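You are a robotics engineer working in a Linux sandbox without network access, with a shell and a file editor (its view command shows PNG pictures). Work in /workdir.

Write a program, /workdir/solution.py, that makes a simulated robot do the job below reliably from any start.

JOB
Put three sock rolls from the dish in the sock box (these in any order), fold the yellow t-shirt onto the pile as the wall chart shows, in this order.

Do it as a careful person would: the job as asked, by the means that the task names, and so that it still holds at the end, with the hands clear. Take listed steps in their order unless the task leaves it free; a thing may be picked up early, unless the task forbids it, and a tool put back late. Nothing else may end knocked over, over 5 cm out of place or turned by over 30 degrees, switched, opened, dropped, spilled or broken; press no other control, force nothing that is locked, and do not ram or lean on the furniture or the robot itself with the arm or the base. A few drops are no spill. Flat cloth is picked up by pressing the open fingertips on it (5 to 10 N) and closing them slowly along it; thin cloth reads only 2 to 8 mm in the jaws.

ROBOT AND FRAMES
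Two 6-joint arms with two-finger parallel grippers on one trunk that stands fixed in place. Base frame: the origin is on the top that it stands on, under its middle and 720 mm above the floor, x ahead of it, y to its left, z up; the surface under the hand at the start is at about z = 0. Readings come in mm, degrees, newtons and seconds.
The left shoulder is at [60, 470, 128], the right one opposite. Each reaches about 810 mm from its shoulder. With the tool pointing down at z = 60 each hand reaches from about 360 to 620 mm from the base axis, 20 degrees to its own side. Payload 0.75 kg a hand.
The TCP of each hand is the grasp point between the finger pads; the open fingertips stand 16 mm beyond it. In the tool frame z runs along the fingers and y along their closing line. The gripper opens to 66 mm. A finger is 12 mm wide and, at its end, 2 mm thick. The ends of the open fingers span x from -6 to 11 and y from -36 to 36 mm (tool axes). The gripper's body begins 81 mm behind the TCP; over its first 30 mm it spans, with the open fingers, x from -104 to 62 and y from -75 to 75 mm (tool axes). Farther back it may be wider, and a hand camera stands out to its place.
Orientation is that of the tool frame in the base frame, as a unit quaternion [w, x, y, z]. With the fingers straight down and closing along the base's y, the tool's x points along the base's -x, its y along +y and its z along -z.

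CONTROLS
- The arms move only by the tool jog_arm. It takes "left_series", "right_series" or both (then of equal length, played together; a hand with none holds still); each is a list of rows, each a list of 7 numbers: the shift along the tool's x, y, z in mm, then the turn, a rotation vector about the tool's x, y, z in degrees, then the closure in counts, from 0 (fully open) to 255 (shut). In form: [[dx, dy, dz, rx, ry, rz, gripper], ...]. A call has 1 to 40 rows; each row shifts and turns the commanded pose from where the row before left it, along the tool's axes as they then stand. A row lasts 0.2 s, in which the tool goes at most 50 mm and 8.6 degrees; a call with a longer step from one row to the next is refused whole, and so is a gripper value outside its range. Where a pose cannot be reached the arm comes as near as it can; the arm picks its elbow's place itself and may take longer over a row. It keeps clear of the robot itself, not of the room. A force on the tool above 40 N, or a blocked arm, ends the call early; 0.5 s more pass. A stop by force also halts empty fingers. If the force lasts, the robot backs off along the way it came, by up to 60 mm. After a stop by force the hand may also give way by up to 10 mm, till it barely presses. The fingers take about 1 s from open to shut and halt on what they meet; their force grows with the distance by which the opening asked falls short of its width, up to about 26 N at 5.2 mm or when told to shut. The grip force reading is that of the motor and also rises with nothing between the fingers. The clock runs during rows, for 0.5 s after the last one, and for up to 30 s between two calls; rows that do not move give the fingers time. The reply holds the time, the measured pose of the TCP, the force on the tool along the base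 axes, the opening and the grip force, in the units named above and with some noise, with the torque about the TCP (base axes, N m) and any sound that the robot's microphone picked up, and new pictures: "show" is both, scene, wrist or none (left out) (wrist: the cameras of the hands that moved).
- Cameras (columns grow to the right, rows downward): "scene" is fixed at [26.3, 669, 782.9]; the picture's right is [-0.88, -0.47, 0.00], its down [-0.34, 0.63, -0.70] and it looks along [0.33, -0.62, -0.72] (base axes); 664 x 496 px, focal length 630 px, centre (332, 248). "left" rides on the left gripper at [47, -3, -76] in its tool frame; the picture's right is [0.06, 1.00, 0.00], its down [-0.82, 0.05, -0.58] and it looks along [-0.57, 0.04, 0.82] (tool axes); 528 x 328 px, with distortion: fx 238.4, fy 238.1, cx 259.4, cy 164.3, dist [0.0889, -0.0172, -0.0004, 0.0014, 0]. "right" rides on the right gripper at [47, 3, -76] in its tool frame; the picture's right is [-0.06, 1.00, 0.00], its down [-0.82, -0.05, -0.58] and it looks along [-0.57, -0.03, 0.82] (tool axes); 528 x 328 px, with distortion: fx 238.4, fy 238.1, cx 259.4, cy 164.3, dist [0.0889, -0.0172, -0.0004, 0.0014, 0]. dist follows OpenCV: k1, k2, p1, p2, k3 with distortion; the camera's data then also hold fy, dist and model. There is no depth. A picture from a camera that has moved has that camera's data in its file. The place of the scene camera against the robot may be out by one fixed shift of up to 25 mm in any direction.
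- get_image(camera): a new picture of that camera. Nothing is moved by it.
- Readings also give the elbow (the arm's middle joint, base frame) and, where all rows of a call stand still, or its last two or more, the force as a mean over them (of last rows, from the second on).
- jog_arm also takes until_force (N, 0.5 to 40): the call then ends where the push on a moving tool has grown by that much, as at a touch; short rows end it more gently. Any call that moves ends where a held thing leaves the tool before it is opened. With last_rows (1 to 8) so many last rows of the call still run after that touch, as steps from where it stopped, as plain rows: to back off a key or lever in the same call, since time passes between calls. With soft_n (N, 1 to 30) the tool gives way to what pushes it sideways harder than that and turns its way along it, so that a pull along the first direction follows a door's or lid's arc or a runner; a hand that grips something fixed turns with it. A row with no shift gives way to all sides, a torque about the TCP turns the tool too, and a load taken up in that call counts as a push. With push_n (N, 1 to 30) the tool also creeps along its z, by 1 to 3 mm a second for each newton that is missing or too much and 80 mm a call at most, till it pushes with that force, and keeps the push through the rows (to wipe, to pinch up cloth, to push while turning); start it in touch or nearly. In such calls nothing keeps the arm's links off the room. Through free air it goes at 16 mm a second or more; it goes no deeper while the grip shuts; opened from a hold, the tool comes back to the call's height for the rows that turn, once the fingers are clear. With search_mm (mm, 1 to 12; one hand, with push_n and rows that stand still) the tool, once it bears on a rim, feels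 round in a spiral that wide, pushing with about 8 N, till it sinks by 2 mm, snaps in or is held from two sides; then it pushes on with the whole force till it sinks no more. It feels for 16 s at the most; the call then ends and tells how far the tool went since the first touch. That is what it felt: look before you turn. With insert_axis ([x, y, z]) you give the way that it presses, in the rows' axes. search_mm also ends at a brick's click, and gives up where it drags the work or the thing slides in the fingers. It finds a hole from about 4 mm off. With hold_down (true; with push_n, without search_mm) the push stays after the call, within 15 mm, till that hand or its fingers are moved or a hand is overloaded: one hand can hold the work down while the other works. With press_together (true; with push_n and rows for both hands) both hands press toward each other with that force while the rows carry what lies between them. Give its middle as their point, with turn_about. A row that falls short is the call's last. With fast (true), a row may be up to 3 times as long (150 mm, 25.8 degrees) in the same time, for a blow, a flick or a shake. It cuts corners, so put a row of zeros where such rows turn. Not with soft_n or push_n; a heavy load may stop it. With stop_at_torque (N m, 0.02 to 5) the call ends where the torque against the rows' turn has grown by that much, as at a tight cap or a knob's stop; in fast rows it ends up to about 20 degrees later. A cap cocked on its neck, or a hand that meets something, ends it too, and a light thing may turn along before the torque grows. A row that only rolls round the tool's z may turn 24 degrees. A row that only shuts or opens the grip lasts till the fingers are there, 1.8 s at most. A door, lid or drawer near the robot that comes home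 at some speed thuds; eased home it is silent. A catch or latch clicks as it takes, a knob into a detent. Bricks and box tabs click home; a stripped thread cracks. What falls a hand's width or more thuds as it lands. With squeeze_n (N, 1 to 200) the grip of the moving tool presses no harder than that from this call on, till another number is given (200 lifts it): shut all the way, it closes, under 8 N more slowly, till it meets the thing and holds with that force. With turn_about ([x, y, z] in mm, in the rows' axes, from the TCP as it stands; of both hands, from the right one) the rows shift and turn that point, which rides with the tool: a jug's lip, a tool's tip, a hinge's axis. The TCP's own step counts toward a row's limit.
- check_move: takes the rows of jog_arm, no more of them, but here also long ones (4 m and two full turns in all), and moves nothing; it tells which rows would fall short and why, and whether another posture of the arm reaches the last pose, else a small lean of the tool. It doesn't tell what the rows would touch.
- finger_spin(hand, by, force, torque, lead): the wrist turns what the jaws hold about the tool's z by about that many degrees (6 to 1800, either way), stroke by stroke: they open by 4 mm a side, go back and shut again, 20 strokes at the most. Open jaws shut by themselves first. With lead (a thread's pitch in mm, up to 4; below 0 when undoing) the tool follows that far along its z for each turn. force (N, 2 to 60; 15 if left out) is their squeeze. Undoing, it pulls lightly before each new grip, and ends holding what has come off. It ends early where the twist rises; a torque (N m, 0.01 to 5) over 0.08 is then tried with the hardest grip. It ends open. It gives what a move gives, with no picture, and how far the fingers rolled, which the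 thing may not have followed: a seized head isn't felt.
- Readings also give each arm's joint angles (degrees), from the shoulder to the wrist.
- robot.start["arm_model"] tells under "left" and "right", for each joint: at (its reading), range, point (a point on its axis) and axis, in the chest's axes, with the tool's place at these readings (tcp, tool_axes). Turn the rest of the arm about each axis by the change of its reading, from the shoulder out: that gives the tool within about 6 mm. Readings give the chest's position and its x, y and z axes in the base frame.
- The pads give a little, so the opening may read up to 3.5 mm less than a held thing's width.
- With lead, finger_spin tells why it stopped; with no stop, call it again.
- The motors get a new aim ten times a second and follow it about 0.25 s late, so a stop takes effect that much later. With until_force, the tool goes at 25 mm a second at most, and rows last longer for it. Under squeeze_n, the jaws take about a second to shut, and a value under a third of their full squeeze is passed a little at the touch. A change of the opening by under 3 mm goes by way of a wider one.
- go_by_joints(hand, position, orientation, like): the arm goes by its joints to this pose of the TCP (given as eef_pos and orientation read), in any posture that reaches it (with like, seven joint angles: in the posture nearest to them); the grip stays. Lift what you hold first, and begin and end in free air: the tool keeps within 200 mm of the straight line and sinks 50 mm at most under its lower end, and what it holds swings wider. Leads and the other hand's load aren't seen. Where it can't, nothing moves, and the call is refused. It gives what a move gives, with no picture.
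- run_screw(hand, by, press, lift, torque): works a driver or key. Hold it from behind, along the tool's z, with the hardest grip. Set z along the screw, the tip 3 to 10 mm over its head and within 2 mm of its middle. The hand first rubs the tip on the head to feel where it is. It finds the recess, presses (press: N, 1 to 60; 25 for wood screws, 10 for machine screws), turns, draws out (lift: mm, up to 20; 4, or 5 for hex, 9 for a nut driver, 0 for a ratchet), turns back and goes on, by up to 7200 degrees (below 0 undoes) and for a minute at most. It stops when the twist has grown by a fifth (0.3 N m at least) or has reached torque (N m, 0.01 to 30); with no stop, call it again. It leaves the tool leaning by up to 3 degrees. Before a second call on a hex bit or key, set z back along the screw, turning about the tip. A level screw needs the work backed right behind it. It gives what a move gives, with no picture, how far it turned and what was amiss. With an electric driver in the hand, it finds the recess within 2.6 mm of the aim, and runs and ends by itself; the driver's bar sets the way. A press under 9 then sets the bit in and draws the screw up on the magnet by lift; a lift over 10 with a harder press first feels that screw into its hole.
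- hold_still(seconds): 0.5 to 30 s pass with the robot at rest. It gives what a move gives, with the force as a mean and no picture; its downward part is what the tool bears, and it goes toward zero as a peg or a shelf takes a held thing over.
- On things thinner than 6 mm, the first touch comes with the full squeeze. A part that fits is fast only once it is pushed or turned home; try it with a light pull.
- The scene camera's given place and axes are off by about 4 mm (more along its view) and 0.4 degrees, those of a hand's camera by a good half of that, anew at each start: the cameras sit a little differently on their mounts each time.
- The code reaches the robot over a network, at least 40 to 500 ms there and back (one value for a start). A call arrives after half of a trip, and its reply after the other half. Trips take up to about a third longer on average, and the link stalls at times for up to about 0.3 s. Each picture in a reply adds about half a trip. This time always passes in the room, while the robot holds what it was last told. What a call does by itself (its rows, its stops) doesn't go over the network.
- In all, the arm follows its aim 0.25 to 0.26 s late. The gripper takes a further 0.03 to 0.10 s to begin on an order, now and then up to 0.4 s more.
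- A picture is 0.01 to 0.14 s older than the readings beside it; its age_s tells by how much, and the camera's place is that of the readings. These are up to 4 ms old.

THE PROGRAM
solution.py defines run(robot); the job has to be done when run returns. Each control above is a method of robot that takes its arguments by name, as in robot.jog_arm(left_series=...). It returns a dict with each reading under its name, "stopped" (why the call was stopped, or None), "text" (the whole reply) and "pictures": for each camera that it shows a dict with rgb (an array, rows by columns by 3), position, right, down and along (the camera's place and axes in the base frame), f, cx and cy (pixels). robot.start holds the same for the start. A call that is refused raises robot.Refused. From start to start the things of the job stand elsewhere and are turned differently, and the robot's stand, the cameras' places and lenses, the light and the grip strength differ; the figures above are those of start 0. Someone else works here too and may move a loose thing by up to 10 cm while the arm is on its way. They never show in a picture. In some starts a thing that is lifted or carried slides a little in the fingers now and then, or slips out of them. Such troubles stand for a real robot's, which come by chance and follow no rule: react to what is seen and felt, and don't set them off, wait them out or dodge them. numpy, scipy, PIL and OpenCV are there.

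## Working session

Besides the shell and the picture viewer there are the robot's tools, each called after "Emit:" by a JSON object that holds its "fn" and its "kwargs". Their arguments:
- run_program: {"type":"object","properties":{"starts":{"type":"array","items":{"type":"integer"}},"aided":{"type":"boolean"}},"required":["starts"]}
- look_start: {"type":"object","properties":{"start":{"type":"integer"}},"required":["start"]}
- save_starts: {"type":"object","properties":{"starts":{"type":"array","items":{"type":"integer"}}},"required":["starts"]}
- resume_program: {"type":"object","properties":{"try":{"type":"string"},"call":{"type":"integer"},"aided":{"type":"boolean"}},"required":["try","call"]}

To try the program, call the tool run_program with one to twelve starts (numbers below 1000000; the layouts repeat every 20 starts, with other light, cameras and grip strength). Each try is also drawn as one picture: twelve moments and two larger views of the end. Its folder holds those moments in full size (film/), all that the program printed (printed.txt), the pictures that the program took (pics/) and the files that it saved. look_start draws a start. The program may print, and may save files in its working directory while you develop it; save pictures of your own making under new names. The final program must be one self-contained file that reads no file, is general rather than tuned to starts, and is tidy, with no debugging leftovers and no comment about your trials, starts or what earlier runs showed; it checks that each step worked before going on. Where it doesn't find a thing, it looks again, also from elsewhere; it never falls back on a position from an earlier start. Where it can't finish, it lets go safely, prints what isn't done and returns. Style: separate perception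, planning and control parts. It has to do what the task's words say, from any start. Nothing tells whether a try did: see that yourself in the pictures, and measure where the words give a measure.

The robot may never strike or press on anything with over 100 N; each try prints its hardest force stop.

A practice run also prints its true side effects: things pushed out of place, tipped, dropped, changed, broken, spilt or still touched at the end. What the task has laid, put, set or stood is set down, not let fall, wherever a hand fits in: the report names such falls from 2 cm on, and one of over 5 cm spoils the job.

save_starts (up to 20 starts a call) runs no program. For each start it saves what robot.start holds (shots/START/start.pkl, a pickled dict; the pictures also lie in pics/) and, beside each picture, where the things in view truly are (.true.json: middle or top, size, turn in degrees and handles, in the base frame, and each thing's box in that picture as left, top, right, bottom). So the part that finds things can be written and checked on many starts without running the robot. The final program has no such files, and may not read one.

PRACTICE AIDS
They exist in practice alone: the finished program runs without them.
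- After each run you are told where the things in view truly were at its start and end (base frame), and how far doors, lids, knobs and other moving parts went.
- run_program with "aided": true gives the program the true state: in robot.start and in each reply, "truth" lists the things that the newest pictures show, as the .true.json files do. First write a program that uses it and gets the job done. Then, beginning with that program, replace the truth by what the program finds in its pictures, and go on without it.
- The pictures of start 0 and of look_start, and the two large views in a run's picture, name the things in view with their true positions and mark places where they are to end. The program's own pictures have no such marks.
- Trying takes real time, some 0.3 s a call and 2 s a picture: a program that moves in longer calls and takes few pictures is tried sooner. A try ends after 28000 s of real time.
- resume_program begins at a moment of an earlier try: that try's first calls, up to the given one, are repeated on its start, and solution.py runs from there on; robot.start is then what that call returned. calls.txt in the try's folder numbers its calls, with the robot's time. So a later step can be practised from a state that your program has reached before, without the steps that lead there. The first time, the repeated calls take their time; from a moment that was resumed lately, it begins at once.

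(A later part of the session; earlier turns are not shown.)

```bash
cd /workdir && cat src/50_job.py | head -420
```

```text
# ---------------------------------------------------------------------------
# The job
# ---------------------------------------------------------------------------

SOCKS_WANTED = 3
ALL_LAYERS = 5.6  # the least that the jaws read with both halves of the folded shirt in them
LAST_FRESH_START = 1000.0  # a fold begun after so many seconds is the last
SOCK_GRIP_Z, SOCK_CARRY_Z, SOCK_SQUEEZE = 11.0, 100.0, 14.0


class SockJob:
    """Moves the sock rolls into the box with the left hand while the right one watches the box."""

    PLACES = [(370, 320), (300, 200), (470, 250), (450, 430), (260, 380)]

    def __init__(self, rig):
        self.rig, self.hand, self.watcher = rig, rig.left, rig.right
        self.box, self.socks = None, []

    def look(self):
        self.box, self.socks = None, []
        for place in self.PLACES:
            view, = self.rig.look_from({self.hand: top_pose(self.hand.arm, at_height(place), 540)})
            self.box = self.box or find_box(view)
            self.socks += [sock for sock in find_socks(view)
                           if all(length(sock.origin - known.origin) > 25 for known in self.socks)]
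            log("socks", [(s.origin[:2], round(s.yaw)) for s in self.socks], self.box and (self.box.frame.origin, self.box.frame.yaw, self.box[1:]))  #DEV
            if self.box and len(self.socks) >= SOCKS_WANTED:
                break
        if self.box is None:
            raise StepFailed("the box is not to be seen")

    def stored(self):
        return [sock for sock in self.socks if is_inside(self.box, sock.origin)]

    def loose(self):
        return [sock for sock in self.socks if sock not in self.stored()]

    def run(self):
        for _ in range(12):
            sock = None
            try:
                self.look()
                if len(self.stored()) >= SOCKS_WANTED:
                    return
                if not self.loose():
                    print(f"No sock roll is left outside, but only {len(self.stored())} show in the box.")
                    return
                sock = min(self.loose(), key=lambda sock: sock.origin[1])
                sock = self.pick(sock)
                self.put()
            except StepFailed:
                log("TROUBLE", sys.exc_info()[1])  #DEV
                self.recover(sock)
        raise StepFailed("a sock roll is still outside the box" if self.box else "the box is not to be seen")

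    def recover(self, sock):
        """After a failed step, set what is still held back where it lay and free the hand."""
        rig, hand = self.rig, self.hand
        with suppress(StepFailed):
            if sock and hand.holds:
                rig.approach(self.above(sock.origin, sock.yaw, SOCK_CARRY_Z), gap=0.0)
                rig.motion([hand]).line(self.above(sock.origin, sock.yaw, SOCK_GRIP_Z), step=18).run()
        with suppress(StepFailed):
            if hand.tip[2] < 2 * SOCK_CARRY_Z:
                rig.let_go({hand: np.zeros(3)}, gap=max(50.0, hand.gap))

    def above(self, point, yaw, z, back=0.0):
        yaw = self.hand.arm.easy_yaw(point, yaw)
        return {self.hand: self.hand.arm.pose(at_height(point, z) - back * direction(yaw), yaw)}

    def pick(self, sock):
        rig, hand, target = self.rig, self.hand, self.box.frame.point(0, 0, 30)
        post = viewing_pose(self.watcher.arm, target, 600, self.watcher.arm.azimuth(target), 5)
        rig.motion([self.watcher]).swing({self.watcher: post}).run()
        rig.approach(self.above(sock.origin, sock.yaw, SOCK_CARRY_Z, 18))
        for _ in range(3):
            expected = sock.origin
            sock = min(find_socks(rig.look(hand)), key=lambda s: length(s.origin - expected), default=None)
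            if sock is None or is_inside(self.box, sock.origin):
                raise StepFailed("the sock roll is no longer there")
            log("sock", sock.origin, sock.yaw)  #DEV
            if length(sock.origin - expected) < 15:
                break
            rig.motion([hand]).line(self.above(sock.origin, sock.yaw, SOCK_CARRY_Z, 18)).rest(1).run()
        motion = rig.motion([hand]).line(self.above(sock.origin, sock.yaw, 55), gap=58.0)
        motion.line(self.above(sock.origin, sock.yaw, SOCK_GRIP_Z), step=15).rest(1).run()
        rig.motion([hand]).rest(1, gap=0.0).rest(5).run(squeeze_n=SOCK_SQUEEZE)
        rig.motion([hand]).line(self.above(sock.origin, sock.yaw, SOCK_CARRY_Z), step=25).run()
        if hand.width < 12:
            raise StepFailed("no sock roll in the hand")
        return sock

    def put(self):
        rig, hand, stored = self.rig, self.hand, self.stored()
        for _ in range(3):
            slot, yaw = free_slot(self.box, stored), self.box.frame.yaw + 90
            rig.motion([hand]).line(self.above(slot, yaw, SOCK_CARRY_Z), step=30).rest(1).run()
            box = find_box(rig.look(self.watcher))
            log("watch", box and (box.frame.origin - self.box.frame.origin, wrap(box.frame.yaw - self.box.frame.yaw, 180), box[1:]))  #DEV
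            if box is None or not has_moved(self.box, box):
                break
            moved = Frame(box.frame.origin, self.box.frame.yaw + wrap(box.frame.yaw - self.box.frame.yaw, 180))
            stored = [Frame(moved.point(*self.box.frame.local(sock.origin)), 0) for sock in stored]
            self.box = self.box._replace(frame=moved)
        rig.motion([hand]).line(self.above(slot, yaw, SOCK_GRIP_Z), step=18).rest(1).run()
        rig.let_go({hand: np.zeros(3)}, gap=min(WIDE, hand.width + 14))


class Spreader:
    """Takes hold of the shirt wherever it lies, and spreads it."""

    def __init__(self, rig):
        self.rig, self.hands = rig, rig.hands
        self.cloth, self.clutter = None, Clutter()
        self.heap_span = WIDEST_SPAN  # how far to stretch two holds on a heap

    def look(self):
        for _ in range(3):
            views = self.rig.look_from(self.rig.postures(OVERVIEW))
            caught = [hand for hand, view in zip(self.hands, views[::-1]) if hangs_under(view, hand.tip)]
            if not caught:
                break
            log("SNAG")  #DEV
            self.lay_alone(caught[0])
        self.cloth = find_cloth(views) or find_cloth(self.rig.look_from(self.rig.postures(ACROSS_THE_TABLE)))
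        snap("look")  #DEV
        if self.cloth is None:
            raise StepFailed("the shirt is not to be seen")
        self.clutter.update(views, self.cloth)

    def take(self, hands, plan, hover=70.0):
        """Pinch the cloth where the plan says, which is asked again after a look from close by."""
        def checked_plan(hand):
            pinch = kept_clear(plan(hand), self.clutter)
            if pinch is None:
                raise StepFailed("there is no room to take hold of the shirt")
            return pinch

        rig, pinches = self.rig, {hand: checked_plan(hand) for hand in hands}
        rig.make_room_for(hands)
        rig.approach({hand: pinch_pose(hand.arm, pinch, hover) for hand, pinch in pinches.items()})
        for attempt in range(3):
            for hand in hands:
                self.cloth = refine_cloth(self.cloth, rig.look(hand))
                pinch = checked_plan(hand)
                log("pinch", hand.name, "moved", pinch.edge - pinches[hand].edge, pinch.edge, np.array(attitude_of(pinch_pose(hand.arm, pinch, 0))))  #DEV
                if length(pinch.edge - pinches[hand].edge) > 90:
                    raise StepFailed("the shirt has moved")
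                pinches[hand] = pinch._replace(depth=pinch.depth + 6 * attempt, gap=pinch.gap + 8 * attempt)
            rig.pinch({hand: pinch_pose(hand.arm, pinches[hand], 0) for hand in hands}, pinches[hands[0]].gap,
                      {hand: -pinches[hand].outward * pinches[hand].gap * 0.4 for hand in hands})
            lifted = {hand: Pose(at_height(hand.aim.tip, 14), hand.aim.axes) for hand in hands}
            rig.motion(hands).line(lifted).run(keep_hold=False)
            hands = [hand for hand in hands if not hand.holds]
            if not hands:
                return pinches
            log("MISSED", [h.name for h in hands])  #DEV
            raised = {hand: pinch_pose(hand.arm, pinches[hand], hover) for hand in hands}
            rig.motion(hands).rest(2, gap=15.0).line(raised).rest(3, gap=WIDE).settle()
        raise StepFailed("the cloth could not be pinched")

    def take_tips(self, tips):
        self.take(list(tips), lambda hand: tip_pinch(hand.arm, self.cloth, tips[hand]), hover=130.0)

    def lifted(self):
        """A motion that begins by lifting what both hands hold."""
        return self.rig.motion(self.hands).line(
            {hand: hand.arm.pose(at_height(hand.aim.tip, 80), *hand.attitude) for hand in self.hands})

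    def hang_and_lay(self, way, least_span=0.0):
        """Lift the cloth with both hands, stretch it, and lay it out a way along x."""
        rig, hands, motion = self.rig, self.hands, self.lifted()
        x, y = np.clip((rig.left.tip[0] + rig.right.tip[0]) / 2, 280, 400), middle_line(self.clutter)
        first = min(rig.span, WIDEST_SPAN)
        span = max(first, least_span)
        motion.line(pair_poses(hands, (x, y, 300), first, 40)).line(pair_poses(hands, (x, y, 490), first, 60))
        motion.line(pair_poses(hands, (x, y, 490), span, 60), step=12)
        for x, z, pitch in laying_path(way):
            motion.line(pair_poses(hands, (x, y, z), span, pitch))
        motion.run()
        rig.let_go({hand: np.array([11.0 * way, 0, 0]) for hand in hands})

    def lay_by_hem(self, hem):
        pinches = self.take(self.hands, lambda hand: hem_pinch(self.cloth, hem, side_of(hem, hand)))
        self.hang_and_lay(-1, length(np.subtract(*(pinch.edge for pinch in pinches.values()))) + 6)

    def lay_by_points(self, points, way):
        """Hang the cloth by two points and lay it out, if they can be held."""
        tips = holds_near(self.hands, self.cloth, self.clutter, points)
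        if tips:
            self.take_tips(tips)
            self.hang_and_lay(way)
        return bool(tips)

    def open_heap(self, whim):
        tips = holds_on_heap(self.hands, self.cloth, self.clutter, whim)
        if tips is None:
            return self.fetch()
        self.take_tips(tips)
        span, self.heap_span = self.heap_span, SAFE_SPAN
        return self.hang_and_lay(1, span)

    def turn_over(self, shirt):
        """Hang the shirt by its sleeves, set it down crosswise, change hands and lay it out again."""
        rig, hands = self.rig, self.hands
        tips = holds_near(hands, self.cloth, self.clutter, both_sides(shirt, *SLEEVE_TIP))
        if tips is None:
            raise StepFailed("the sleeves are out of reach")
        self.take_tips(tips)
        motion = self.lifted()
        for middle, angle, pitch in quarter_turn_path():
            ends = {hand: middle + direction(angle) * hand.side * min(rig.span, 370) / 2 for hand in hands}
            motion.line({hand: hand.arm.pose(end, hand.arm.azimuth(end), pitch) for hand, end in ends.items()})
        motion.run()
        rig.let_go(dict.fromkeys(hands, np.zeros(3)))
        self.look()
        self.take_tips({hand: self.cloth.extreme(direction(angle + 180) * hand.side, ends[other], 70)
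                        for hand, other in permutations(hands)})
        self.hang_and_lay(1, min(length(np.subtract(*tips.values())) - 2 * TIP_INSET, 370))

    def fetch(self):
        """Bring the cloth to the middle of the table with one hand."""
        hand = self.rig.left if self.cloth.centre[1] > 0 else self.rig.right
        tip = nearest_hold(hand.arm, self.cloth, self.clutter, WORK_PLACE)
        if tip is None:
            return self.take_off(Frame(self.cloth.centre, 0))
        self.take_tips({hand: tip})
        return self.lay_alone(hand)

    def take_off(self, spot):
        """Lift the cloth off the pile and lay it on the table."""
        rig, hand = self.rig, self.rig.right
        for gap, angle in ((44, 0), (56, 60), (WIDE, 0)):
            pose = hand.arm.pose(spot.point(0, 0, PILE_TOP + 6), hand.arm.easy_yaw(spot.origin, spot.yaw + angle))
            rig.approach({hand: Pose(pose.tip + 70 * UP, pose.axes)})
            rig.pinch({hand: pose}, gap, {hand: np.zeros(3)})
            rig.motion([hand]).line({hand: hand.shifted(40 * UP)}, step=14).run(keep_hold=False)
            if hand.holds:
                return self.lay_alone(hand)
        raise StepFailed("the cloth could not be pinched")

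    def lay_alone(self, hand):
        """Lay what one hand holds across the middle of the table."""
        self.rig.make_room_for([hand])
        own_side, motion = np.array([0.0, hand.side, 0.0]), self.rig.motion([hand])
        for point, z, pitch in ((hand.aim.tip, max(520, hand.tip[2]), 60), (WORK_PLACE - 130 * own_side, 480, 70),
                                (WORK_PLACE, 200, 35), (WORK_PLACE + 150 * own_side, 20, 20)):
            motion.swing({hand: hand.arm.pose(at_height(point, z), hand.arm.azimuth(point), pitch)}, gap=0.0)
        motion.run(keep_hold=False)
        self.rig.let_go({hand: np.zeros(3)})

    def recover(self, trouble):
        """After a failed step, set down what is still held and free the hands."""
        log("TROUBLE", trouble)  #DEV
        for _ in range(3):
            try:
                holders = [hand for hand in self.hands if hand.holds]
                if len(holders) == 1 and holders[0].tip[2] > 100:
                    self.lay_alone(holders[0])
                elif holders:
                    low = {hand: hand.arm.pose(at_height(hand.aim.tip, min(hand.aim.tip[2], 40)), hand.attitude[0], 25)
                           for hand in holders}
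                    self.rig.motion(low).line(low).run(keep_hold=False)
                low = [hand for hand in self.hands if hand.tip[2] < 100]
                return self.rig.let_go(dict.fromkeys(low, np.zeros(3))) if low else None
            except StepFailed:
                continue

    def spread(self):
        """Hang the shirt by its sleeves and by its hem in turn until it lies flat, square and face down."""
        way = 0
        for attempt in range(30):
            last, way = way, 0
            try:
                self.look()
                hem = find_hem(self.cloth)
                slack = np.clip(0.4 + 0.1 * attempt, 1, 1.6)
                shirt = last < 0 and hem and find_flat_shirt(self.cloth, hem, slack)
                if shirt and self.is_face_up(shirt):
                    self.turn_over(shirt)
                    way = 1
                elif shirt and is_well_placed(shirt, self.clutter):
                    return shirt
                elif attempt % 12 == 11 and self.cloth.area < PLAIN_AREA:
                    self.fetch()
                else:
                    way = self.lay_anew(hem, last, 8 * attempt)
            except StepFailed as trouble:
                self.recover(trouble)
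        raise StepFailed("the shirt would not spread")

    def lay_anew(self, hem, last, whim):
        """Hang the shirt by other points than last time, and tell which way along x it was drawn out."""
        cloth = self.cloth
        if hem and last >= 0:
            self.lay_by_hem(hem)
            return -1
        if cloth.area > (PLAIN_AREA if last > 0 else OPEN_AREA):
            lie = find_lie(cloth)
            log("LIE", lie.origin, round(lie.yaw))  #DEV
            if (last <= 0 or abs(lie.yaw) > 50) and self.lay_by_points(both_sides(lie, *SLEEVE_TIP), 1):
                return 1
        if last and cloth.area > LOOSE_AREA and self.lay_by_points(trailing_corners(cloth, last), -last):
            return -last
        self.open_heap(whim)
        return 1

    def is_face_up(self, shirt):
        hand = self.rig.right
        view, = self.rig.look_from({hand: top_pose(hand.arm, shirt.point(SHIRT_LENGTH - 55), 230)})
        log("NECK", find_neckline(view, shirt))  #DEV
        cheat_face(self, shirt)  #DEV
        return find_neckline(view, shirt)[0] > NECKLINE_SHOWS


class ShirtJob(Spreader):
    """Folds the spread shirt and puts it on the pile."""

    PLACES = [(360, -440), (280, -400), (460, -450), (380, -320)]

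    def __init__(self, rig):
        super().__init__(rig)
        self.out_of_time = False

    def run(self):
        """Fold and stack the shirt, afresh for as long as it is not neat and there is time."""
        while True:
            try:
                flaws = self.fold_and_stack()
            except StepFailed as trouble:
                flaws = [str(trouble)]
                self.recover(trouble)
            log("FLAWS", flaws)  #DEV
            if not flaws:
                return
            if self.out_of_time:
                raise StepFailed(", ".join(flaws))
            self.out_of_time = self.rig.time > LAST_FRESH_START

    def fold_and_stack(self):
        """Go through the chart once and tell the flaws; a flawed shirt is opened again if there is time."""
        folded = self.fold_in_half(self.fold_sides(self.spread()))
        folded = self.line_up(folded, self.find_pile())
        packet, pile = self.inspect(folded.frame, 0), self.find_pile()
        flaws = flaws_of(packet, pile)
        if flaws and not self.out_of_time:
            self.unfold(packet)
            return flaws
        self.stack(packet, pile)
        packet = self.smooth(pile.frame, PILE_TOP)
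        log("RESULT", np.array([*pile.frame.local(packet.frame.origin), wrap(packet.frame.yaw - pile.frame.yaw), packet.bare]))  #DEV
        snap("end")  #DEV
        flaws = flaws_on_pile(packet, pile)
        if flaws and not self.out_of_time:
            self.take_off(Frame(packet.frame.point(35), packet.frame.yaw))
        return flaws

    def find_pile(self):
        hand = self.rig.right
        for place in self.PLACES:
            view, = self.rig.look_from({hand: top_pose(hand.arm, at_height(place), 540)})
            pile = find_pile(view)
            if pile:
                view, = self.rig.look_from({hand: top_pose(hand.arm, pile.frame.point(0, 0, PILE_TOP), 400)})
                pile = find_pile(view) or pile
                log("pile", pile.frame.origin, pile.frame.yaw, pile[1:])  #DEV
                return pile
        raise StepFailed("the pile is not to be seen")

    def fold_in(self, hand, shirt, plan, along, z, half):
        """Take one point of a side toward the middle until the fold lies `half` from it."""
        rig, outward = self.rig, side_of(shirt, hand)
        self.take([hand], lambda _: plan(self.cloth, shirt, outward))
        start, yaw = hand.aim.tip, hand.attitude[0]
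        middle = shirt.point(min(along, shirt.local(start)[0]))
        reach = (start - middle) @ outward
        end = at_height(middle, z) + outward * folded_reach(reach, half, z)

        def at(point):
            return {hand: hand.arm.pose(point, yaw)}

        motion = rig.motion([hand])
        for point in arc(start, end, 0.55, 6):
            motion.line(at(point), step=32)
        motion.rest(1).run()
        for _ in range(2):
            excess = (edge_distance(rig.look(hand), middle + 10 * shirt.along, outward) or half) - half
            log("EDGE", hand.name, z, excess + half, round((hand.tip - middle) @ outward))  #DEV
            if excess < 3:
                break
            end = end - outward * min(1.6 * excess, 25)
            rig.motion([hand]).line(at(end)).rest(1).run()
        motion = rig.motion([hand]).line(at(end - 15 * outward), gap=50.0, rows=4)
        motion.line(at(end - 30 * outward + 25 * UP), step=15).line(at(end + 90 * UP)).run()

    def fold_sides(self, shirt):
        for hand in self.hands[::-1]:
            self.fold_in(hand, shirt, sleeve_pinch, CHEST, 36, CHEST_FOLD)
            self.fold_in(hand, shirt, flank_pinch, 16, 20, HEM_FOLD)
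        self.look()
        strip, stray = find_oblong(self.cloth, shirt.yaw)
        log("STRIP", np.array([*strip[1:], stray]))  #DEV
        return strip

    def fold_in_half(self, strip):
        """Bring hem and collar together, with the collar on top."""
        rig, frame = self.rig, strip.frame
        outward = {hand: side_of(frame, hand) for hand in self.hands}
        self.take(self.hands, lambda hand: collar_pinch(self.cloth, strip, outward[hand]))
        log("GRIP", [h.width for h in self.hands])  #DEV
        half_span = rig.span / 2 + 3
        pitch = {hand: hand.attitude[1] for hand in self.hands}
        hem = frame.point(30 - strip.length / 2)
        across = np.mean([frame.local(self.cloth.exit(hem, way))[1] for way in outward.values()])
        hold, motion = (rig.left.aim.tip + rig.right.aim.tip) / 2, rig.motion(self.hands)
        for point, lean in rolling_path(hold, frame.point(-strip.length / 2, across - 5), frame.along):
            motion.line({hand: hand.arm.pose(point + half_span * way, heading(-way), pitch[hand],
                                             lean * (way @ frame.across)) for hand, way in outward.items()}, step=35)
        motion.run()
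```

```bash
cd /workdir && sed -n 420,560p src/50_job.py; cat src/30_planning.py
```

```text
        motion.run()
        snap("rolled")  #DEV
        rig.withdraw(dict.fromkeys(self.hands, -frame.along), 30, 38)
        self.look()
        return find_oblong(self.cloth, frame.yaw + 180)[0]

    def slide(self, frame, goal):
        """Press on the middle of the folded shirt and move it from its frame to another."""
        rig, hand = self.rig, self.rig.right
        angle = wrap(goal.yaw - frame.yaw)
        angle += np.clip(angle / 3, -8, 8)  # the cloth trails the fingers
        yaw = hand.arm.azimuth(frame.origin) - angle / 2

        def at(share, z):
            return {hand: hand.arm.pose(frame.origin + share * (goal.origin - frame.origin) + z * UP,
                                        yaw + share * angle)}

        rig.approach(at(0, 75))
        motion = rig.motion([hand]).line(at(0, 1), step=14).rest()
        for share in np.arange(1, 13) / 12:
            motion.line(at(share, 1), touching=True)
        motion.rest().line(at(1, 80), step=25).run()
        self.look()
        return find_oblong(self.cloth, long_axis(self.cloth, frame.yaw + 0.85 * angle))[0]

    def line_up(self, packet, pile):
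        goal = place_beside(pile.frame)
        for _ in range(3):
            if abs(wrap(packet.frame.yaw - goal.yaw)) < 15 and length(packet.frame.origin - goal.origin) < 70:
                return packet
            packet = self.slide(packet.frame, goal)
        raise StepFailed("the folded shirt would not turn toward the pile")

    def inspect(self, frame, base):
        hand, target = self.rig.right, frame.point(0, 0, base + 25)
        views = [self.rig.look_from({hand: top_pose(hand.arm, target, 380, slant)})[0] for slant in (-12, 12, 0)]
        packet = find_packet(views, frame.yaw, base)
        if packet is None:
            raise StepFailed("the folded shirt is not where it was put")
        return packet

    def grip_side(self, frame):
        """Take all layers of the folded shirt at its right side, near enough to carry the soft shoulder."""
        rig, hand = self.rig, self.rig.right
        for extra in (0, 7, 14):
            with suppress(StepFailed):
                rig.scoop(hand, self.cloth.exit(frame.point(P['grip']), -frame.across), frame, extra)
                lifted = {hand: side_pose(hand.arm, at_height(hand.tip, 20), frame, 40)}
                rig.motion(lifted).line(lifted).rest(1).run(keep_hold=False)
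                log("SCOOP", hand.width, np.array(frame.local(hand.tip)))  #DEV
                if hand.width > ALL_LAYERS:
                    return
            rig.withdraw({hand: -frame.across}, 24, 24)
        raise StepFailed("the folded shirt could not be gripped")

    def stack(self, packet, pile):
        """Draw the folded shirt up onto the pile."""
        rig, hand, frame, pile = self.rig, self.rig.right, packet.frame.ahead(), pile.frame.ahead()
        self.grip_side(frame)
        curled = side_pose(hand.arm, at_height(hand.tip, 50) - 10 * frame.across, frame, P['curl'])
        motion = rig.motion([hand]).line({hand: curled})
        for tip, tilt in dragging_path(pile, frame.local(hand.tip)):
            motion.line({hand: side_pose(hand.arm, tip, pile, tilt_within_limit(tip, tilt))}, step=22)
            if P.get('watch'): motion.run(); corners(self, pile, tilt); motion = rig.motion([hand])  #DEV
        motion.run()
        rig.withdraw({hand: -pile.across}, 28, 12)

    def pat(self, packet, base):
        """Press the highest lump of the folded shirt down."""
        rig, hand, frame = self.rig, self.rig.right, packet.frame
        room = np.array([packet.length / 2 - 30, packet.width / 2 - 18])
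        spot = frame.point(*np.clip(frame.local(packet.peak), -room, room))

        def at(z):
            return {hand: hand.arm.pose(at_height(spot, base + z), frame.ahead().yaw + 90)}

        rig.approach(at(70), gap=30.0)
        rig.motion([hand]).line(at(8), step=15).rest().line(at(70), step=25).run()

    def free_corner(self, corner, base):
        """Lift the cloth beside a corner that is tucked under, so that it springs out."""
        rig, hand = self.rig, self.rig.right

        def at(inside, z, tilt):
            return {hand: pinch_pose(hand.arm, Pinch(corner.point(-inside), corner.along, 0, 0, 0, -tilt), base + z)}

        rig.approach(at(24, 70, 0), gap=32.0)
        rig.motion([hand]).line(at(24, 7, 0), step=15).rest().rest(5, gap=0.0).rest().run()
        log("CORNERGRIP", hand.width)  #DEV
        rig.motion([hand]).line(at(34, 40, 10), step=15).line(at(34, 62, 35), step=15).run(keep_hold=False)
        snap("corner")  #DEV
        motion = rig.motion([hand]).line(at(22, 40, 35), step=15).line(at(26, 16, 30), step=12).rest(3, gap=26.0)
        motion.line(at(40, 75, 0), step=20).run()

    def smooth(self, frame, base):
        """Pat the folded shirt until it is even, and tell how it lies then."""
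        packet = self.inspect(frame, base)
        for _ in range(2):
            corner = tucked_corner(packet)
            if corner is None:
                break
            self.free_corner(corner, base)
            packet = self.inspect(frame, base)
        for _ in range(4):
            if packet.lump <= 10:
                break
            self.pat(packet, base)
            packet = self.inspect(frame, base)
        return packet

    def unfold(self, packet):
        """Hang the folded shirt by its collar end, so that it falls open."""
        self.take(self.hands, lambda hand: collar_pinch(self.cloth, packet, side_of(packet.frame, hand)))
        self.hang_and_lay(1)


def run(robot):
    rig = Rig(robot)
    steps = {"putting the sock rolls in the box": SockJob, "folding the t-shirt onto the pile": ShirtJob}
    undone = list(steps)
    try:
        rig.survey()
        for step, job in steps.items():
            job(rig).run()
            undone.remove(step)
    except StepFailed as trouble:
        print(f"Not done: {'; '.join(undone)} ({trouble}).")
# ---------------------------------------------------------------------------
# Planning
# ---------------------------------------------------------------------------

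# Postures of the left arm, mirrored by the right: varied views of the room, and the whole table.
SURVEY = [(-12, -34, 121, -7, 37, 41), (3, -12, 101, -53, 101, 12), (-50, -21, 118, 17, 44, -1),
          (-23, 8, 42, -4, 97, -3), (-33, 9, 48, -14, 107, -19), (-50, -7, 55, 3, 117, -30),
          (-60, -24, 93, 59, 64, -58), (-53, -23, 95, -15, 72, -49), (-39, -25, 115, -29, 25, -72)]
OVERVIEW = (-19, -11, 38, -59, 100, -140)
ACROSS_THE_TABLE = (-68, 34, 38, -20, 33, -155)
CAMERA = np.array([47.0, 0.0, -76.0]) - TIP  # from the fingertips, tool axes
SIGHT = unit(np.array([-0.67, 0.0, 0.74]))  # the camera's clearest line between the open fingers

WORK_PLACE = np.array([320.0, -40.0, 0.0])
# What the cloth covers when it is more than a heap, when its lie can be guessed, and when that is plain.
LOOSE_AREA, OPEN_AREA, PLAIN_AREA = 50000.0, 85000.0, 112000.0
WIDEST_SPAN, SAFE_SPAN = 420.0, 270.0  # what the two sleeves allow, and what any two corners do

CHEST_FOLD, HEM_FOLD = 92.0, 77.0  # from the middle of the shirt to its side folds
CHEST = 315.0  # from the hem to where the sleeves are folded in
TIP_INSET = 22.0  # how far inside an outer point the cloth is pinched
FINGER_ROOM = 32.0  # what a fingertip on the table keeps from other things
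RIGHT_LIMIT = -638.0  # the y that no part of the right hand may pass

# A hold on an edge of the cloth: the inner finger stands `depth` inside the edge point.
# With a dip the hand leans outward, so that the outer fingertip is the lower one.
Pinch = namedtuple("Pinch", "edge outward depth gap pitch dip", defaults=[26, 36, 0, 0])


def viewing_pose(arm, target, distance, yaw, pitch):
    """A pose from which the target shows between the open fingers."""
    axes = turn(z=yaw) @ turn(y=180 - pitch)
    for _ in range(3):
        pose = arm.pose(target - axes @ (CAMERA + distance * SIGHT), yaw, pitch)
        axes = pose.axes
    return pose


def top_pose(arm, target, distance, slant=0.0):
    return viewing_pose(arm, target, distance, arm.azimuth(target) + 148 * arm.side, slant - 36)


def is_inside(block, point):
    along, across = block.frame.local(point)
    return abs(along) < block.length / 2 - 5 and abs(across) < block.width / 2 - 5


def has_moved(before, now):
    return (length(now.frame.origin - before.frame.origin) > 14
            or abs(wrap(now.frame.yaw - before.frame.yaw, 180)) > 10)


def free_slot(box, socks):
    """The first of three places along the box that has room, else the roomiest."""
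    slots = [box.frame.point(share * (box.length / 2 - 53)) for share in (-1, 0, 1)]
    slots.sort(key=lambda slot: slot[1])
    return max(slots, key=lambda slot: min([48] + [length(slot - sock.origin) for sock in socks]))


def middle_line(clutter):
    """The y on which to lay the shirt out so that its sleeves keep clear of other things."""
    def room(y):
        tips = [(x, y + side * 225) for x in (435, 485) for side in (1, -1)]
        return min(FINGER_ROOM + 15, clutter.room(tips).min())

    return max(np.arange(-20.0, -90, -5), key=room)


def is_well_placed(shirt, clutter):
    return abs(shirt.yaw) < 10 and length(shirt.point(SHIRT_LENGTH / 2) - [364, middle_line(clutter), 0]) < 55


def kept_clear(pinch, clutter):
    """The pinch moved into the cloth until its fingers have room beside other things, or None."""
    for shift in range(0, 50, 4):
        edge = pinch.edge - shift * pinch.outward
        if clutter.room([edge + (gap - pinch.depth) * pinch.outward for gap in (0, pinch.gap)]).min() >= FINGER_ROOM:
            return pinch._replace(edge=edge)
    return None


def pinch_pose(arm, pinch, z):
    middle = pinch.edge - pinch.outward * (pinch.depth - pinch.gap / 2)
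    yaw = arm.easy_yaw(middle, heading(pinch.outward) + 90)
    return arm.pose(at_height(middle, z), yaw, pinch.pitch, -pinch.dip * (direction(yaw + 90) @ pinch.outward))


def nearest_hold(arm, cloth, clutter, point):
    """The point of the outline nearest to the given one where the arm has reach and room, or None."""
    points = cloth.outline
    outward = points - cloth.centre
    spots = points - TIP_INSET * outward / np.linalg.norm(outward, axis=1, keepdims=True)
    points = points[(np.linalg.norm(spots - at_height(arm.shoulder), axis=1) < 690) & (spots[:, 0] > 110)
                    & (spots[:, 0] < 595) & (clutter.room(spots) > FINGER_ROOM + 20)]
    return points[np.linalg.norm(points - point, axis=1).argmin()] if len(points) else None


def holds_near(hands, cloth, clutter, points):
    """For each hand an outer point of the cloth near one of the two given, or None."""
    tips = {hand: nearest_hold(hand.arm, cloth, clutter, point) for hand, point in share_out(hands, points).items()}
    a, b = tips.values()
    return tips if a is not None and b is not None and length(b - a) > 150 else None


def holds_on_heap(hands, cloth, clutter, whim):
    """Two far corners of a heap, not both at the far end, where the last holds come to lie."""
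    def merit(tips):
        a, b = tips.values()
        span = length(b - a)
        return min(span, WIDEST_SPAN - span / 3) - 200 * (min(a[0], b[0]) > far) + whim * np.random.random()

    far = max(440, cloth.outline[:, 0].min() + 30)
    choices = (holds_near(hands, cloth, clutter, pair) for pair in combinations(cloth.corners(), 2))
    return max(filter(None, choices), key=merit, default=None)


def trailing_corners(cloth, way):
    """The two corners that hung lowest when the cloth was drawn out a way along x."""
    return [cloth.extreme(unit(np.array([-way, side, 0.0]))) for side in (0.8, -0.8)]


def both_sides(frame, along, across):
    return [frame.point(along, across), frame.point(along, -across)]


def share_out(hands, points):
    """A point for each hand, such that the arms do not cross."""
    def ways(order):
        return sum(length(point - hand.arm.shoulder) for hand, point in zip(hands, order))

    return dict(zip(hands, min(permutations(points), key=ways)))


def tip_pinch(arm, cloth, tip):
    """A hold just inside an outer point of rumpled cloth."""
    outward = unit(tip - cloth.centre)
    spot = cloth.extreme(outward, tip, 30) - TIP_INSET * outward
    return Pinch(spot, direction(arm.azimuth(spot) + 90), 20, 40, 20)


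def side_of(frame, hand):
    """The level direction across the frame toward a hand's own side."""
    return frame.across * np.sign(frame.across[1] * hand.side)


def hem_corner(cloth, shirt, outward):
    return cloth.extreme(unit(outward - shirt.along), shirt.origin + HALF_WIDTH * outward, 60)


def hem_pinch(cloth, hem, outward):
    inside = hem_corner(cloth, hem, outward) - 18 * outward + 30 * hem.along
    return Pinch(cloth.exit(inside, -hem.along), -hem.along, pitch=15)


def collar_pinch(cloth, folded, outward):
    """A hold on folded cloth at its collar end, beside the collar."""
    side = cloth.exit(folded.frame.point(folded.length / 2 - 45), outward)
    return Pinch(cloth.exit(side - 20 * outward, folded.frame.along), folded.frame.along, 41, 50, 28, 6)


def pair_poses(hands, middle, span, pitch):
    """Both hands facing each other across the table, their jaws closing fore and aft.

    They bow the cloth a little, so that its sides curl toward the table when it is drawn to the robot.
    """
    return {hand: hand.arm.pose(np.add(middle, [0, hand.side * span / 2, 0]), -80 * hand.side, pitch)
            for hand in hands}


def laying_path(way):
    """The (x, z, pitch) of hands that lower a hanging cloth and draw it out along x."""
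    start, end = (580, 168) if way < 0 else (125, 552)
    return [(start + 25 * way, 470, 60), (start, 420, 55), (start + 100 * way, 320, 45),
            (start + 280 * way, 140, 30), (end - 70 * way, 50, 25), (end, 14, 25)]


def quarter_turn_path():
    """The (middle, heading from the right hand to the left, pitch) that sets hanging cloth down crosswise."""
    return [((360, -50, 300), 90, 40), ((335, -70, 380), 120, 55), ((335, -100, 380), 150, 55),
            ((335, -170, 350), 180, 58), ((335, -135, 200), 183, 42), ((335, -50, 60), 185, 25),
            ((335, -10, 14), 185, 20)]


def arc(start, end, rise, points=8):
    """Half an ellipse from one point over to another, `rise` times as high as a half circle."""
    angles = np.linspace(0, np.pi, points + 1)[1:]
    return [start + (end - start) * (1 - np.cos(t)) / 2 + UP * rise * np.sin(t) * length(end - start) / 2
            for t in angles]


def sleeve_pinch(cloth, shirt, outward):
    return Pinch(cloth.exit(shirt.point(CHEST), outward), outward)


def flank_pinch(cloth, shirt, outward):
    inside = hem_corner(cloth, shirt, outward) + 20 * shirt.along - 30 * outward
    return Pinch(cloth.exit(inside, outward), outward, 22, 32)


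def folded_reach(reach, half, z):
    """How far from the middle to set down a hold, at a height, for a fold `half` from the middle."""
    rolled_in = reach < 115  # the sleeve's fold has taken the edge along, and hides how much cloth there is
    return min(36 if rolled_in else 55, 2 * half - reach + 0.6 * z)


def rolling_path(hold, hem, along):
    """The (point, lean) of hands that draw the cloth away from the trunk, then roll its end over the hem.

    They rise late and come down steeply, since a flat pull would drag the lower half along.
    """
    shift = along * np.clip(min(190 - hem[0], 585 - hold[0]), 0, 60)
    start, end = hold + shift, hem + shift - 10 * along
    return [(at_height(start + share * (end - start), z), lean) for share, z, lean in
            ((0, 22, 6), (0.06, 55, 4), (0.2, 90, 4), (0.5, 112, 8), (0.8, 132, 10), (0.915, 132, 11),
             (0.97, 92, 12), (0.995, 60, 12), (1, 30, 12))]


def place_beside(pile):
    """Where the folded shirt should lie to be drawn sideways onto the pile."""
    ahead = pile.ahead()
    return Frame((np.clip(ahead.point(-4 * P['grip'], 400)[0], 270, 410), -70),
                 pile.yaw - ahead.yaw + np.clip(ahead.yaw, -15, 15))


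def side_pose(arm, tip, frame, tilt):
    """A pose for holding the right side of folded cloth, the fingers tilted toward its middle."""
    return arm.pose(tip, frame.yaw, 0, tilt)


def tilt_within_limit(tip, tilt):
    """The tilt, up to the one wished, at which the right hand stays inside the side limit."""
    angles = np.radians(np.arange(tilt + 1))
    sticks_out = np.maximum(216 * np.sin(angles) + 42, 115 * np.sin(angles) + 78 * np.cos(angles))
    return np.degrees(angles[tip[1] - sticks_out > RIGHT_LIMIT].max(initial=0)) if tilt > 0 else tilt


def dragging_path(pile, hold):
    """The (point, tilt) of the hand that draws folded cloth onto the pile by a hold on its right side.

    It comes along the line through the cloth's middle and the hold, so that the cloth does not swing round.
    """
    off_the_arm = np.clip(240 - length(pile.origin - at_height(Arm(-1).shoulder)), 0, 6)
    end = pile.point(hold[0] + off_the_arm, hold[1] - 3)
    back = pile.across - pile.along * (hold[0] + 2) / 100
    return [(end + to_go * back + z * UP, tilt) for to_go, z, tilt in P['path']]


def tucked_corner(packet):
    """A frame on the outline that points at the corner which lacks most, if that is much."""
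    frame, gaps = packet.frame, {}
    for along, across in ((1, 1), (1, -1), (-1, 1), (-1, -1)):
        corner = frame.point(along * packet.length / 2, across * packet.width / 2)
        outward = unit(along * frame.along + across * frame.across)
        gap = (corner - packet.cloth.extreme(outward)) @ outward
        gaps[gap] = Frame(packet.cloth.exit(corner, outward), heading(outward))
    log("GAPS", np.round(list(gaps)))  #DEV
    return gaps[max(gaps)] if max(gaps) > 33 else None


def flaws_of(packet, pile):
    """What keeps a folded shirt from being neat and of the pile's size."""
    flaws = {"its length is off": abs(packet.length - pile.length) > 18,
             "its width is off": abs(packet.width - pile.width) > 20,
             "something sticks out": packet.stray > 18,
             "its collar is not in the middle on top": abs(packet.collar) > 22}
    return [flaw for flaw, found in flaws.items() if found]


def flaws_on_pile(packet, pile):
    """The same, and what keeps it from lying smooth and flush on the pile."""
    shift = np.abs(pile.frame.local(packet.frame.origin))
    edges = shift + np.abs([packet.length - pile.length, packet.width - pile.width]) / 2
    flaws = {"it is not smooth": packet.lump > 18,
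             "it lies askew": abs(wrap(packet.frame.yaw - pile.frame.yaw)) > 11,
             "it is off the pile's edges": edges.max() > 20 or packet.bare > 6000}
    return flaws_of(packet, pile) + [flaw for flaw, found in flaws.items() if found]
```

```bash
cd /workdir && cat src/40_control.py; cat dev/x11.py; cat dev/ed.py
```

```text
# ---------------------------------------------------------------------------
# Control
# ---------------------------------------------------------------------------

WIDE = 66.0  # the jaws' full opening
PRESS = 11.0  # the force reading, friction included, with which fingertips press on cloth
SAFE_HEIGHT = 170.0
ROW_SHIFT, ROW_TURN, ROWS_PER_CALL = 49.5, 8.5, 40

Sample = namedtuple("Sample", "joints gap touching")


class StepFailed(Exception):
    """A step did not have its effect; the job looks again and carries on from what it sees."""


def standoff(arm, pose):
    """A pose above another one and a little toward the arm's own side."""
    inward = np.clip(200 - arm.side * pose.tip[1], 0, 90)
    return arm.pose(at_height(pose.tip, SAFE_HEIGHT) + [0, arm.side * inward, 0], *attitude_of(pose))


def pressing(arm, pose, gap):
    """The aim at which open fingertips press lightly at a pose; a stretched arm gives more."""
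    lowest_corner = np.abs(pose.axes[2, :2]) @ [8.5, gap / 2]
    give = 9 * (length((pose.tip - arm.shoulder)[:2]) / 650) ** 2
    return Pose(pose.tip + (lowest_corner + 1 - give) * UP, pose.axes)


class Hand:
    """One gripper: its readings, its aim, and the rows that lead it there."""

    def __init__(self, name, side, reading):
        self.name, self.side, self.arm = name, side, Arm(side)
        self.reading = reading
        self.gap = self.width if self.width > 15 else 0.0
        self.resync()

    def resync(self):
        """Take the measured pose for the commanded one, as the robot does after a stop."""
        self.command = self.read_pose
        self.joints = self.arm.inverse(self.command)
        self.sense = np.zeros(6)

    def trim(self):
        """At rest in free air, put what the hand is off its aim down to the commanded pose."""
        implied = self.arm.forward(self.arm.inverse(self.read_pose) + self.lag())
        turned = length(turn_between(implied.axes, self.command.axes)) > 1.8
        self.command = implied if turned else Pose(implied.tip, self.command.axes)

    @property
    def read_pose(self):
        axes = Rotation.from_quat(np.roll(self.reading[self.name + "_orientation"], -1)).as_matrix()
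        return Pose(self.reading[self.name + "_eef_pos"] + axes @ TIP, axes)

    @property
    def tip(self):
        return self.arm.forward(self.arm.inverse(self.read_pose) + self.arm.offsets).tip

    @property
    def aim(self):
        return self.arm.forward(self.joints + self.arm.offsets)

    @property
    def attitude(self):
        return attitude_of(self.aim)

    @property
    def holds(self):
        return self.gap == 0 and self.width > 1.4

    @property
    def width(self):
        return self.reading[self.name + "_width"]

    @property
    def force(self):
        now = self.reading[self.name + "_wrist_force"]
        return np.array(self.reading.get(self.name + "_mean force", now))

    def shifted(self, shift):
        return Pose(self.aim.tip + shift, self.aim.axes)

    def lag(self):
        """By how much the soft joints trail their command, from weight and friction."""
        q, sense = self.joints, self.sense
        lever = np.sin(np.radians([q[1] + Arm.SLANT, q[1] + q[2]])).mean()
        sag = np.array([0, 0.6 - 2.1 * lever, 0.2 * lever - 0.15, 0, 0, 0])
        friction = np.array([0.2, 0.3 + lever, 0.75 - 0.7 * lever, 0.2, 0.2, 0.2])
        return sag + friction * sense

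    def next_row(self, sample):
        """The row toward a sample, and whether it gets there."""
        if not sample.touching:
            self.sense = np.clip(self.sense + (sample.joints - self.joints) / 0.3, -1, 1)
        self.joints = sample.joints
        old, new = self.command, self.arm.forward(self.joints + self.lag())
        tcp = old.tip - old.axes @ TIP
        shift = old.axes.T @ (new.tip - new.axes @ TIP - tcp)
        twist = turn_between(old.axes, new.axes)
        if sample.gap != self.gap and length(shift) < 0.5:
            shift[0] += 1.0  # a row that only works the jaws would wait for them
        share = 1 / max(1.0, length(shift) / ROW_SHIFT, length(twist) / ROW_TURN)
        shift, twist = np.round(shift * share, 4), np.round(twist * share, 4)
        axes = old.axes @ turn(*twist)
        self.command, self.gap = Pose(tcp + old.axes @ shift + axes @ TIP, axes), sample.gap
        counts = int(np.clip(round(255 * (1 - self.gap / WIDE)), 0, 255))
        return [*shift.tolist(), *twist.tolist(), counts], share == 1


class Motion:
    """A path for one or both hands, put together leg by leg and then run."""

    def __init__(self, rig, hands):
        self.rig = rig
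        self.samples = [{hand: Sample(hand.joints, hand.gap, False) for hand in hands}]

    def _add(self, rows, joints_at, gap, touching=False):
        last = self.samples[-1]
        for t in np.arange(1, rows + 1) / rows:
            self.samples.append({
                hand: Sample(joints_at[hand](t) if hand in joints_at else was.joints,
                             was.gap if gap is None else was.gap + t * (gap - was.gap), touching)
                for hand, was in last.items()})
        return self

    def line(self, goals, gap=None, step=42.0, rows=1, touching=False):
        """Take the fingertips straight to their poses, by at most step a row."""
        def leg(arm, start, shift, twist):
            return lambda t: arm.inverse(
                Pose(start.tip + t * shift, start.axes @ turn(*t * twist))) - arm.offsets

        legs = {}
        for hand, goal in goals.items():
            start = hand.arm.forward(self.samples[-1][hand].joints + hand.arm.offsets)
            shift, twist = goal.tip - start.tip, turn_between(start.axes, goal.axes)
            rows = max(rows, int(np.ceil(max(length(shift) / step, length(twist) / 8))))
            legs[hand] = leg(hand.arm, start, shift, twist)
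        return self._add(rows, legs, gap, touching)

    def swing(self, goals, gap=None):
        """Go to the poses through free air with every joint turning evenly."""
        def leg(start, end):
            return lambda t: start + t * (end - start)

        legs, rows = {}, 1
        for hand, goal in goals.items():
            legs[hand] = leg(self.samples[-1][hand].joints, hand.arm.inverse(goal) - hand.arm.offsets)
            way = [hand.arm.forward(legs[hand](t)) for t in np.linspace(0, 1, 7)]
            for a, b in zip(way, way[1:]):
                pace = max(length(b.tip - a.tip) / 46, length(turn_between(a.axes, b.axes)) / 8.2)
                rows = max(rows, int(np.ceil(6 * pace)))
        return self._add(rows, legs, gap)

    def rest(self, rows=2, gap=None):
        return self._add(rows, {}, gap)

    def settle(self):
        """Run a path that ends in free air, and trim the hands there."""
        self.rest(1).run()
        for hand in self.samples[-1]:
            hand.trim()

    def run(self, keep_hold=True, **options):
        todo = self.samples[1:]
        holders = [hand for hand, sample in self.samples[-1].items() if hand.holds and sample.gap == 0]
        while todo:
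            series, done_before, done = {hand: [] for hand in todo[0]}, [], 0
            while done < len(todo) and len(done_before) < ROWS_PER_CALL:
                steps = {hand: hand.next_row(sample) for hand, sample in todo[done].items()}
                for hand, (row, _) in steps.items():
                    series[hand].append(row)
                done_before.append(done)
                done += all(arrived for _, arrived in steps.values())
            stop = self.rig.jog(series, **options)
            if stop:
                row = re.search(r"row (\d+)", stop)
                done = done_before[min(int(row.group(1)), len(done_before)) - 1 if row else -1]
                for hand in series:
                    hand.command, hand.gap = hand.read_pose, todo[done][hand].gap
            blocked = stop and "left the tool" not in stop
            if blocked or (keep_hold and not all(hand.holds for hand in holders)):
                for hand in series if stop else []:
                    hand.resync()
                raise StepFailed(stop if blocked else "the hold has slipped")
            todo = todo[done:]


class Rig:
    """The robot with its two hands."""

    def __init__(self, robot):
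        self.robot = robot
        self.left, self.right = Hand("left", 1, robot.start), Hand("right", -1, robot.start)
        self.hands = (self.left, self.right)

    @property
    def span(self):
        return length(self.left.tip - self.right.tip)

    @property
    def time(self):
        return self.left.reading["time_s"]

    def motion(self, hands):
        return Motion(self, hands)

    def jog(self, series, **options):
        """Run rows, and tell why if they did not get through."""
        rows = {hand.name + "_series": rows for hand, rows in series.items()}
        try:
            reply = self.robot.jog_arm(**rows, **options)
        except self.robot.Refused as refusal:
            return f"refused: {refusal}"
        for hand in self.hands:
            hand.reading = reply
            if f"{hand.name} hand out of reach" in reply["text"]:
                hand.trim()
        shortfall = max(map(float, re.findall(r"short by ([\d.]+) mm", reply["text"])), default=0)
        if shortfall: log("SHORT", shortfall)  #DEV
        return reply["stopped"] or ("out of reach" if shortfall > 25 else None)

    def look(self, hand):
        picture = self.robot.get_image(camera=hand.name)["pictures"][hand.name]
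        return View(picture, hand.arm, hand.arm.inverse(hand.read_pose), hand.width)

    def look_from(self, poses):
        """Rise clear of the table, go to the poses with open jaws and take their pictures."""
        self.rise(self.motion(poses), poses).swing(poses, gap=WIDE).rest(1).run()
        return [self.look(hand) for hand in poses]

    def postures(self, q):
        return {hand: hand.arm.forward(hand.arm.mirrored(q)) for hand in self.hands}

    def survey(self):
        """Look round the room, and learn from it where the hands and their cameras truly are."""
        arms, views = [hand.arm for hand in self.hands], []
        for change in (0, 3):
            for q in SURVEY + [OVERVIEW]:
                with suppress(StepFailed):
                    views += self.look_from(self.postures(np.add(q, change)))
            agreeing = calibrate(views, arms)
            log("calib", agreeing, *[np.r_[a.offsets, a.camera_error] for a in arms])  #DEV
            if agreeing > 1200:
                break
        for arm in arms:
            learn_table_tint(views, arm)
        save_state(arms)  #DEV

    @staticmethod
    def rise(motion, hands):
        low = {hand: standoff(hand.arm, hand.aim) for hand in hands if hand.aim.tip[2] < SAFE_HEIGHT - 10}
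        return motion.line(low) if low else motion

    def make_room_for(self, hands):
        """Take a hand that has no part in the next step out of the way."""
        for hand in set(self.hands) - set(hands):
            if hand.side * hand.aim.tip[1] < 250 and hand.aim.tip[2] < 550:
                aside = hand.arm.pose(np.array([330.0, 300.0 * hand.side, 260.0]), *hand.attitude)
                self.rise(self.motion([hand]), [hand]).swing({hand: aside}).run()

    def approach(self, poses, gap=WIDE):
        """Come down on poses from above and from each hand's own side."""
        motion = self.rise(self.motion(poses), poses)
        motion.swing({hand: standoff(hand.arm, pose) for hand, pose in poses.items()}, gap=gap)
        motion.line(poses).settle()

    def press(self, hands, force, step):
        """Bring hands that touch the table to about this force on it, going down by steps at most."""
        for _ in range(4):
            lacking = {hand: force - hand.force[2] for hand in hands}
            deeper = {hand: hand.shifted(-UP * np.clip(lack, lack / 4, step))
                      for hand, lack in lacking.items() if not -6 < lack < 2.5}
            if not deeper:
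                break
            self.motion(deeper).line(deeper, touching=True).rest().run()

    def pinch(self, poses, gap, shifts):
        """Press the open fingertips on the cloth and shut them along it, moving on by the shifts."""
        above = {hand: Pose(pose.tip + 32 * UP, pose.axes) for hand, pose in poses.items()}
        down = {hand: pressing(hand.arm, pose, gap) for hand, pose in poses.items()}
        self.motion(poses).line(above, gap=gap, rows=2).line(down, step=12).rest().run()
        self.press(poses, PRESS, 6.0)
        shut = {hand: hand.shifted(shifts[hand]) for hand in poses}
        self.motion(poses).line(shut, gap=0.0, rows=int(gap / 5), touching=True).rest().run(squeeze_n=200)

    def scoop(self, hand, edge, frame, extra):
        """Grip all layers at the right edge of folded cloth: one finger pins them, the other goes under."""
        tilt, last_tilt, gap, depth = 15, 35, 42 + extra, 25 + extra
        half_out, half_up = direction(tilt)[:2] * gap / 2

        def pose(inside, z):
            tip = at_height(edge, half_up + z) + frame.across * (half_out + inside)
            return {hand: side_pose(hand.arm, tip, frame, tilt)}

        self.approach(pose(-10, 60), gap=gap)
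        self.motion([hand]).line(pose(-8, 32), step=14).settle()
        self.motion([hand]).line(pose(-6, 6), step=9).line(pose(-6, -2), step=5).rest().run()
        self.press([hand], 9.0, 2.5)
        tip = hand.aim.tip + frame.across * (depth + 6 - half_out) - UP * (half_up - 2 - last_tilt / 10)
        shut = {hand: side_pose(hand.arm, tip, frame, last_tilt)}
        self.motion(shut).line(shut, gap=0.0, rows=7, touching=True).rest().run(squeeze_n=200)

    def withdraw(self, ways, gap, far):
        """Open the jaws, draw them off the cloth along the ways, and rise upright."""
        def moved(distance, z, lean):
            return {hand: hand.arm.pose(hand.aim.tip + distance * way + z * UP,
                                        *np.multiply(hand.attitude, [1, 1, lean]))
                    for hand, way in ways.items()}

        motion = self.motion(ways).line(moved(4, 6, 1), gap=gap, rows=3)
        motion.line(moved(far, 8, 0.6), step=12).line(moved(far, 70, 0), step=25).run()

    def let_go(self, shifts, sweep=1.0, gap=22.0):
        """Open while moving on by the shifts, stroke farther that way, and rise."""
        def moved(share, z):
            return {hand: hand.arm.pose(hand.aim.tip + share * shift + z * UP, *hand.attitude)
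                    for hand, shift in shifts.items()}

        motion = self.motion(shifts).line(moved(1, 0), gap=gap, rows=3)
        motion.line(moved(1 + sweep, 0), step=15).line(moved(1 + sweep, 70)).run()
def path(c,e): return [(265,82,c),(225,102,c)]+{'late':[(125,112,c),(45,104,c),(14,80,c/3),(0,66,22)],'early':[(135,112,c),(75,104,c),(42,82,c/3),(20,70,25),(0,66,25)]}[e]
def run(robot):
    k=abs(START)//20; c,e=[(-12,'late'),(-24,'late'),(-12,'early'),(-24,'early')][k%4]; P.update(grip=-2,curl=c,path=path(c,e)); log('P',0,c,e)
    rig=Rig(robot); rig.survey(); job=ShirtJob(rig); job.out_of_time=True
    if START>=0: limit(robot,job,11)
    try: job.run()
    except (StepFailed,Out) as t: print(t)
def sub(f,a,b,n=1):
    t=open(f).read(); assert a in t,(f,a); open(f,'w').write(t.replace(a,b,n))
def cut(f,a,b,new):
    t=open(f).read(); i=t.index(a); j=t.index(b,i) if b else len(t); open(f,'w').write(t[:i]+new+t[j:])
def add(f,new): open(f,'a').write(new)
H,G,P,L,C,J=['/workdir/src/'+n for n in('00_head.py','10_geometry.py','20_perception.py','30_planning.py','40_control.py','50_job.py')]
X='/workdir/dev/x3.py'
```

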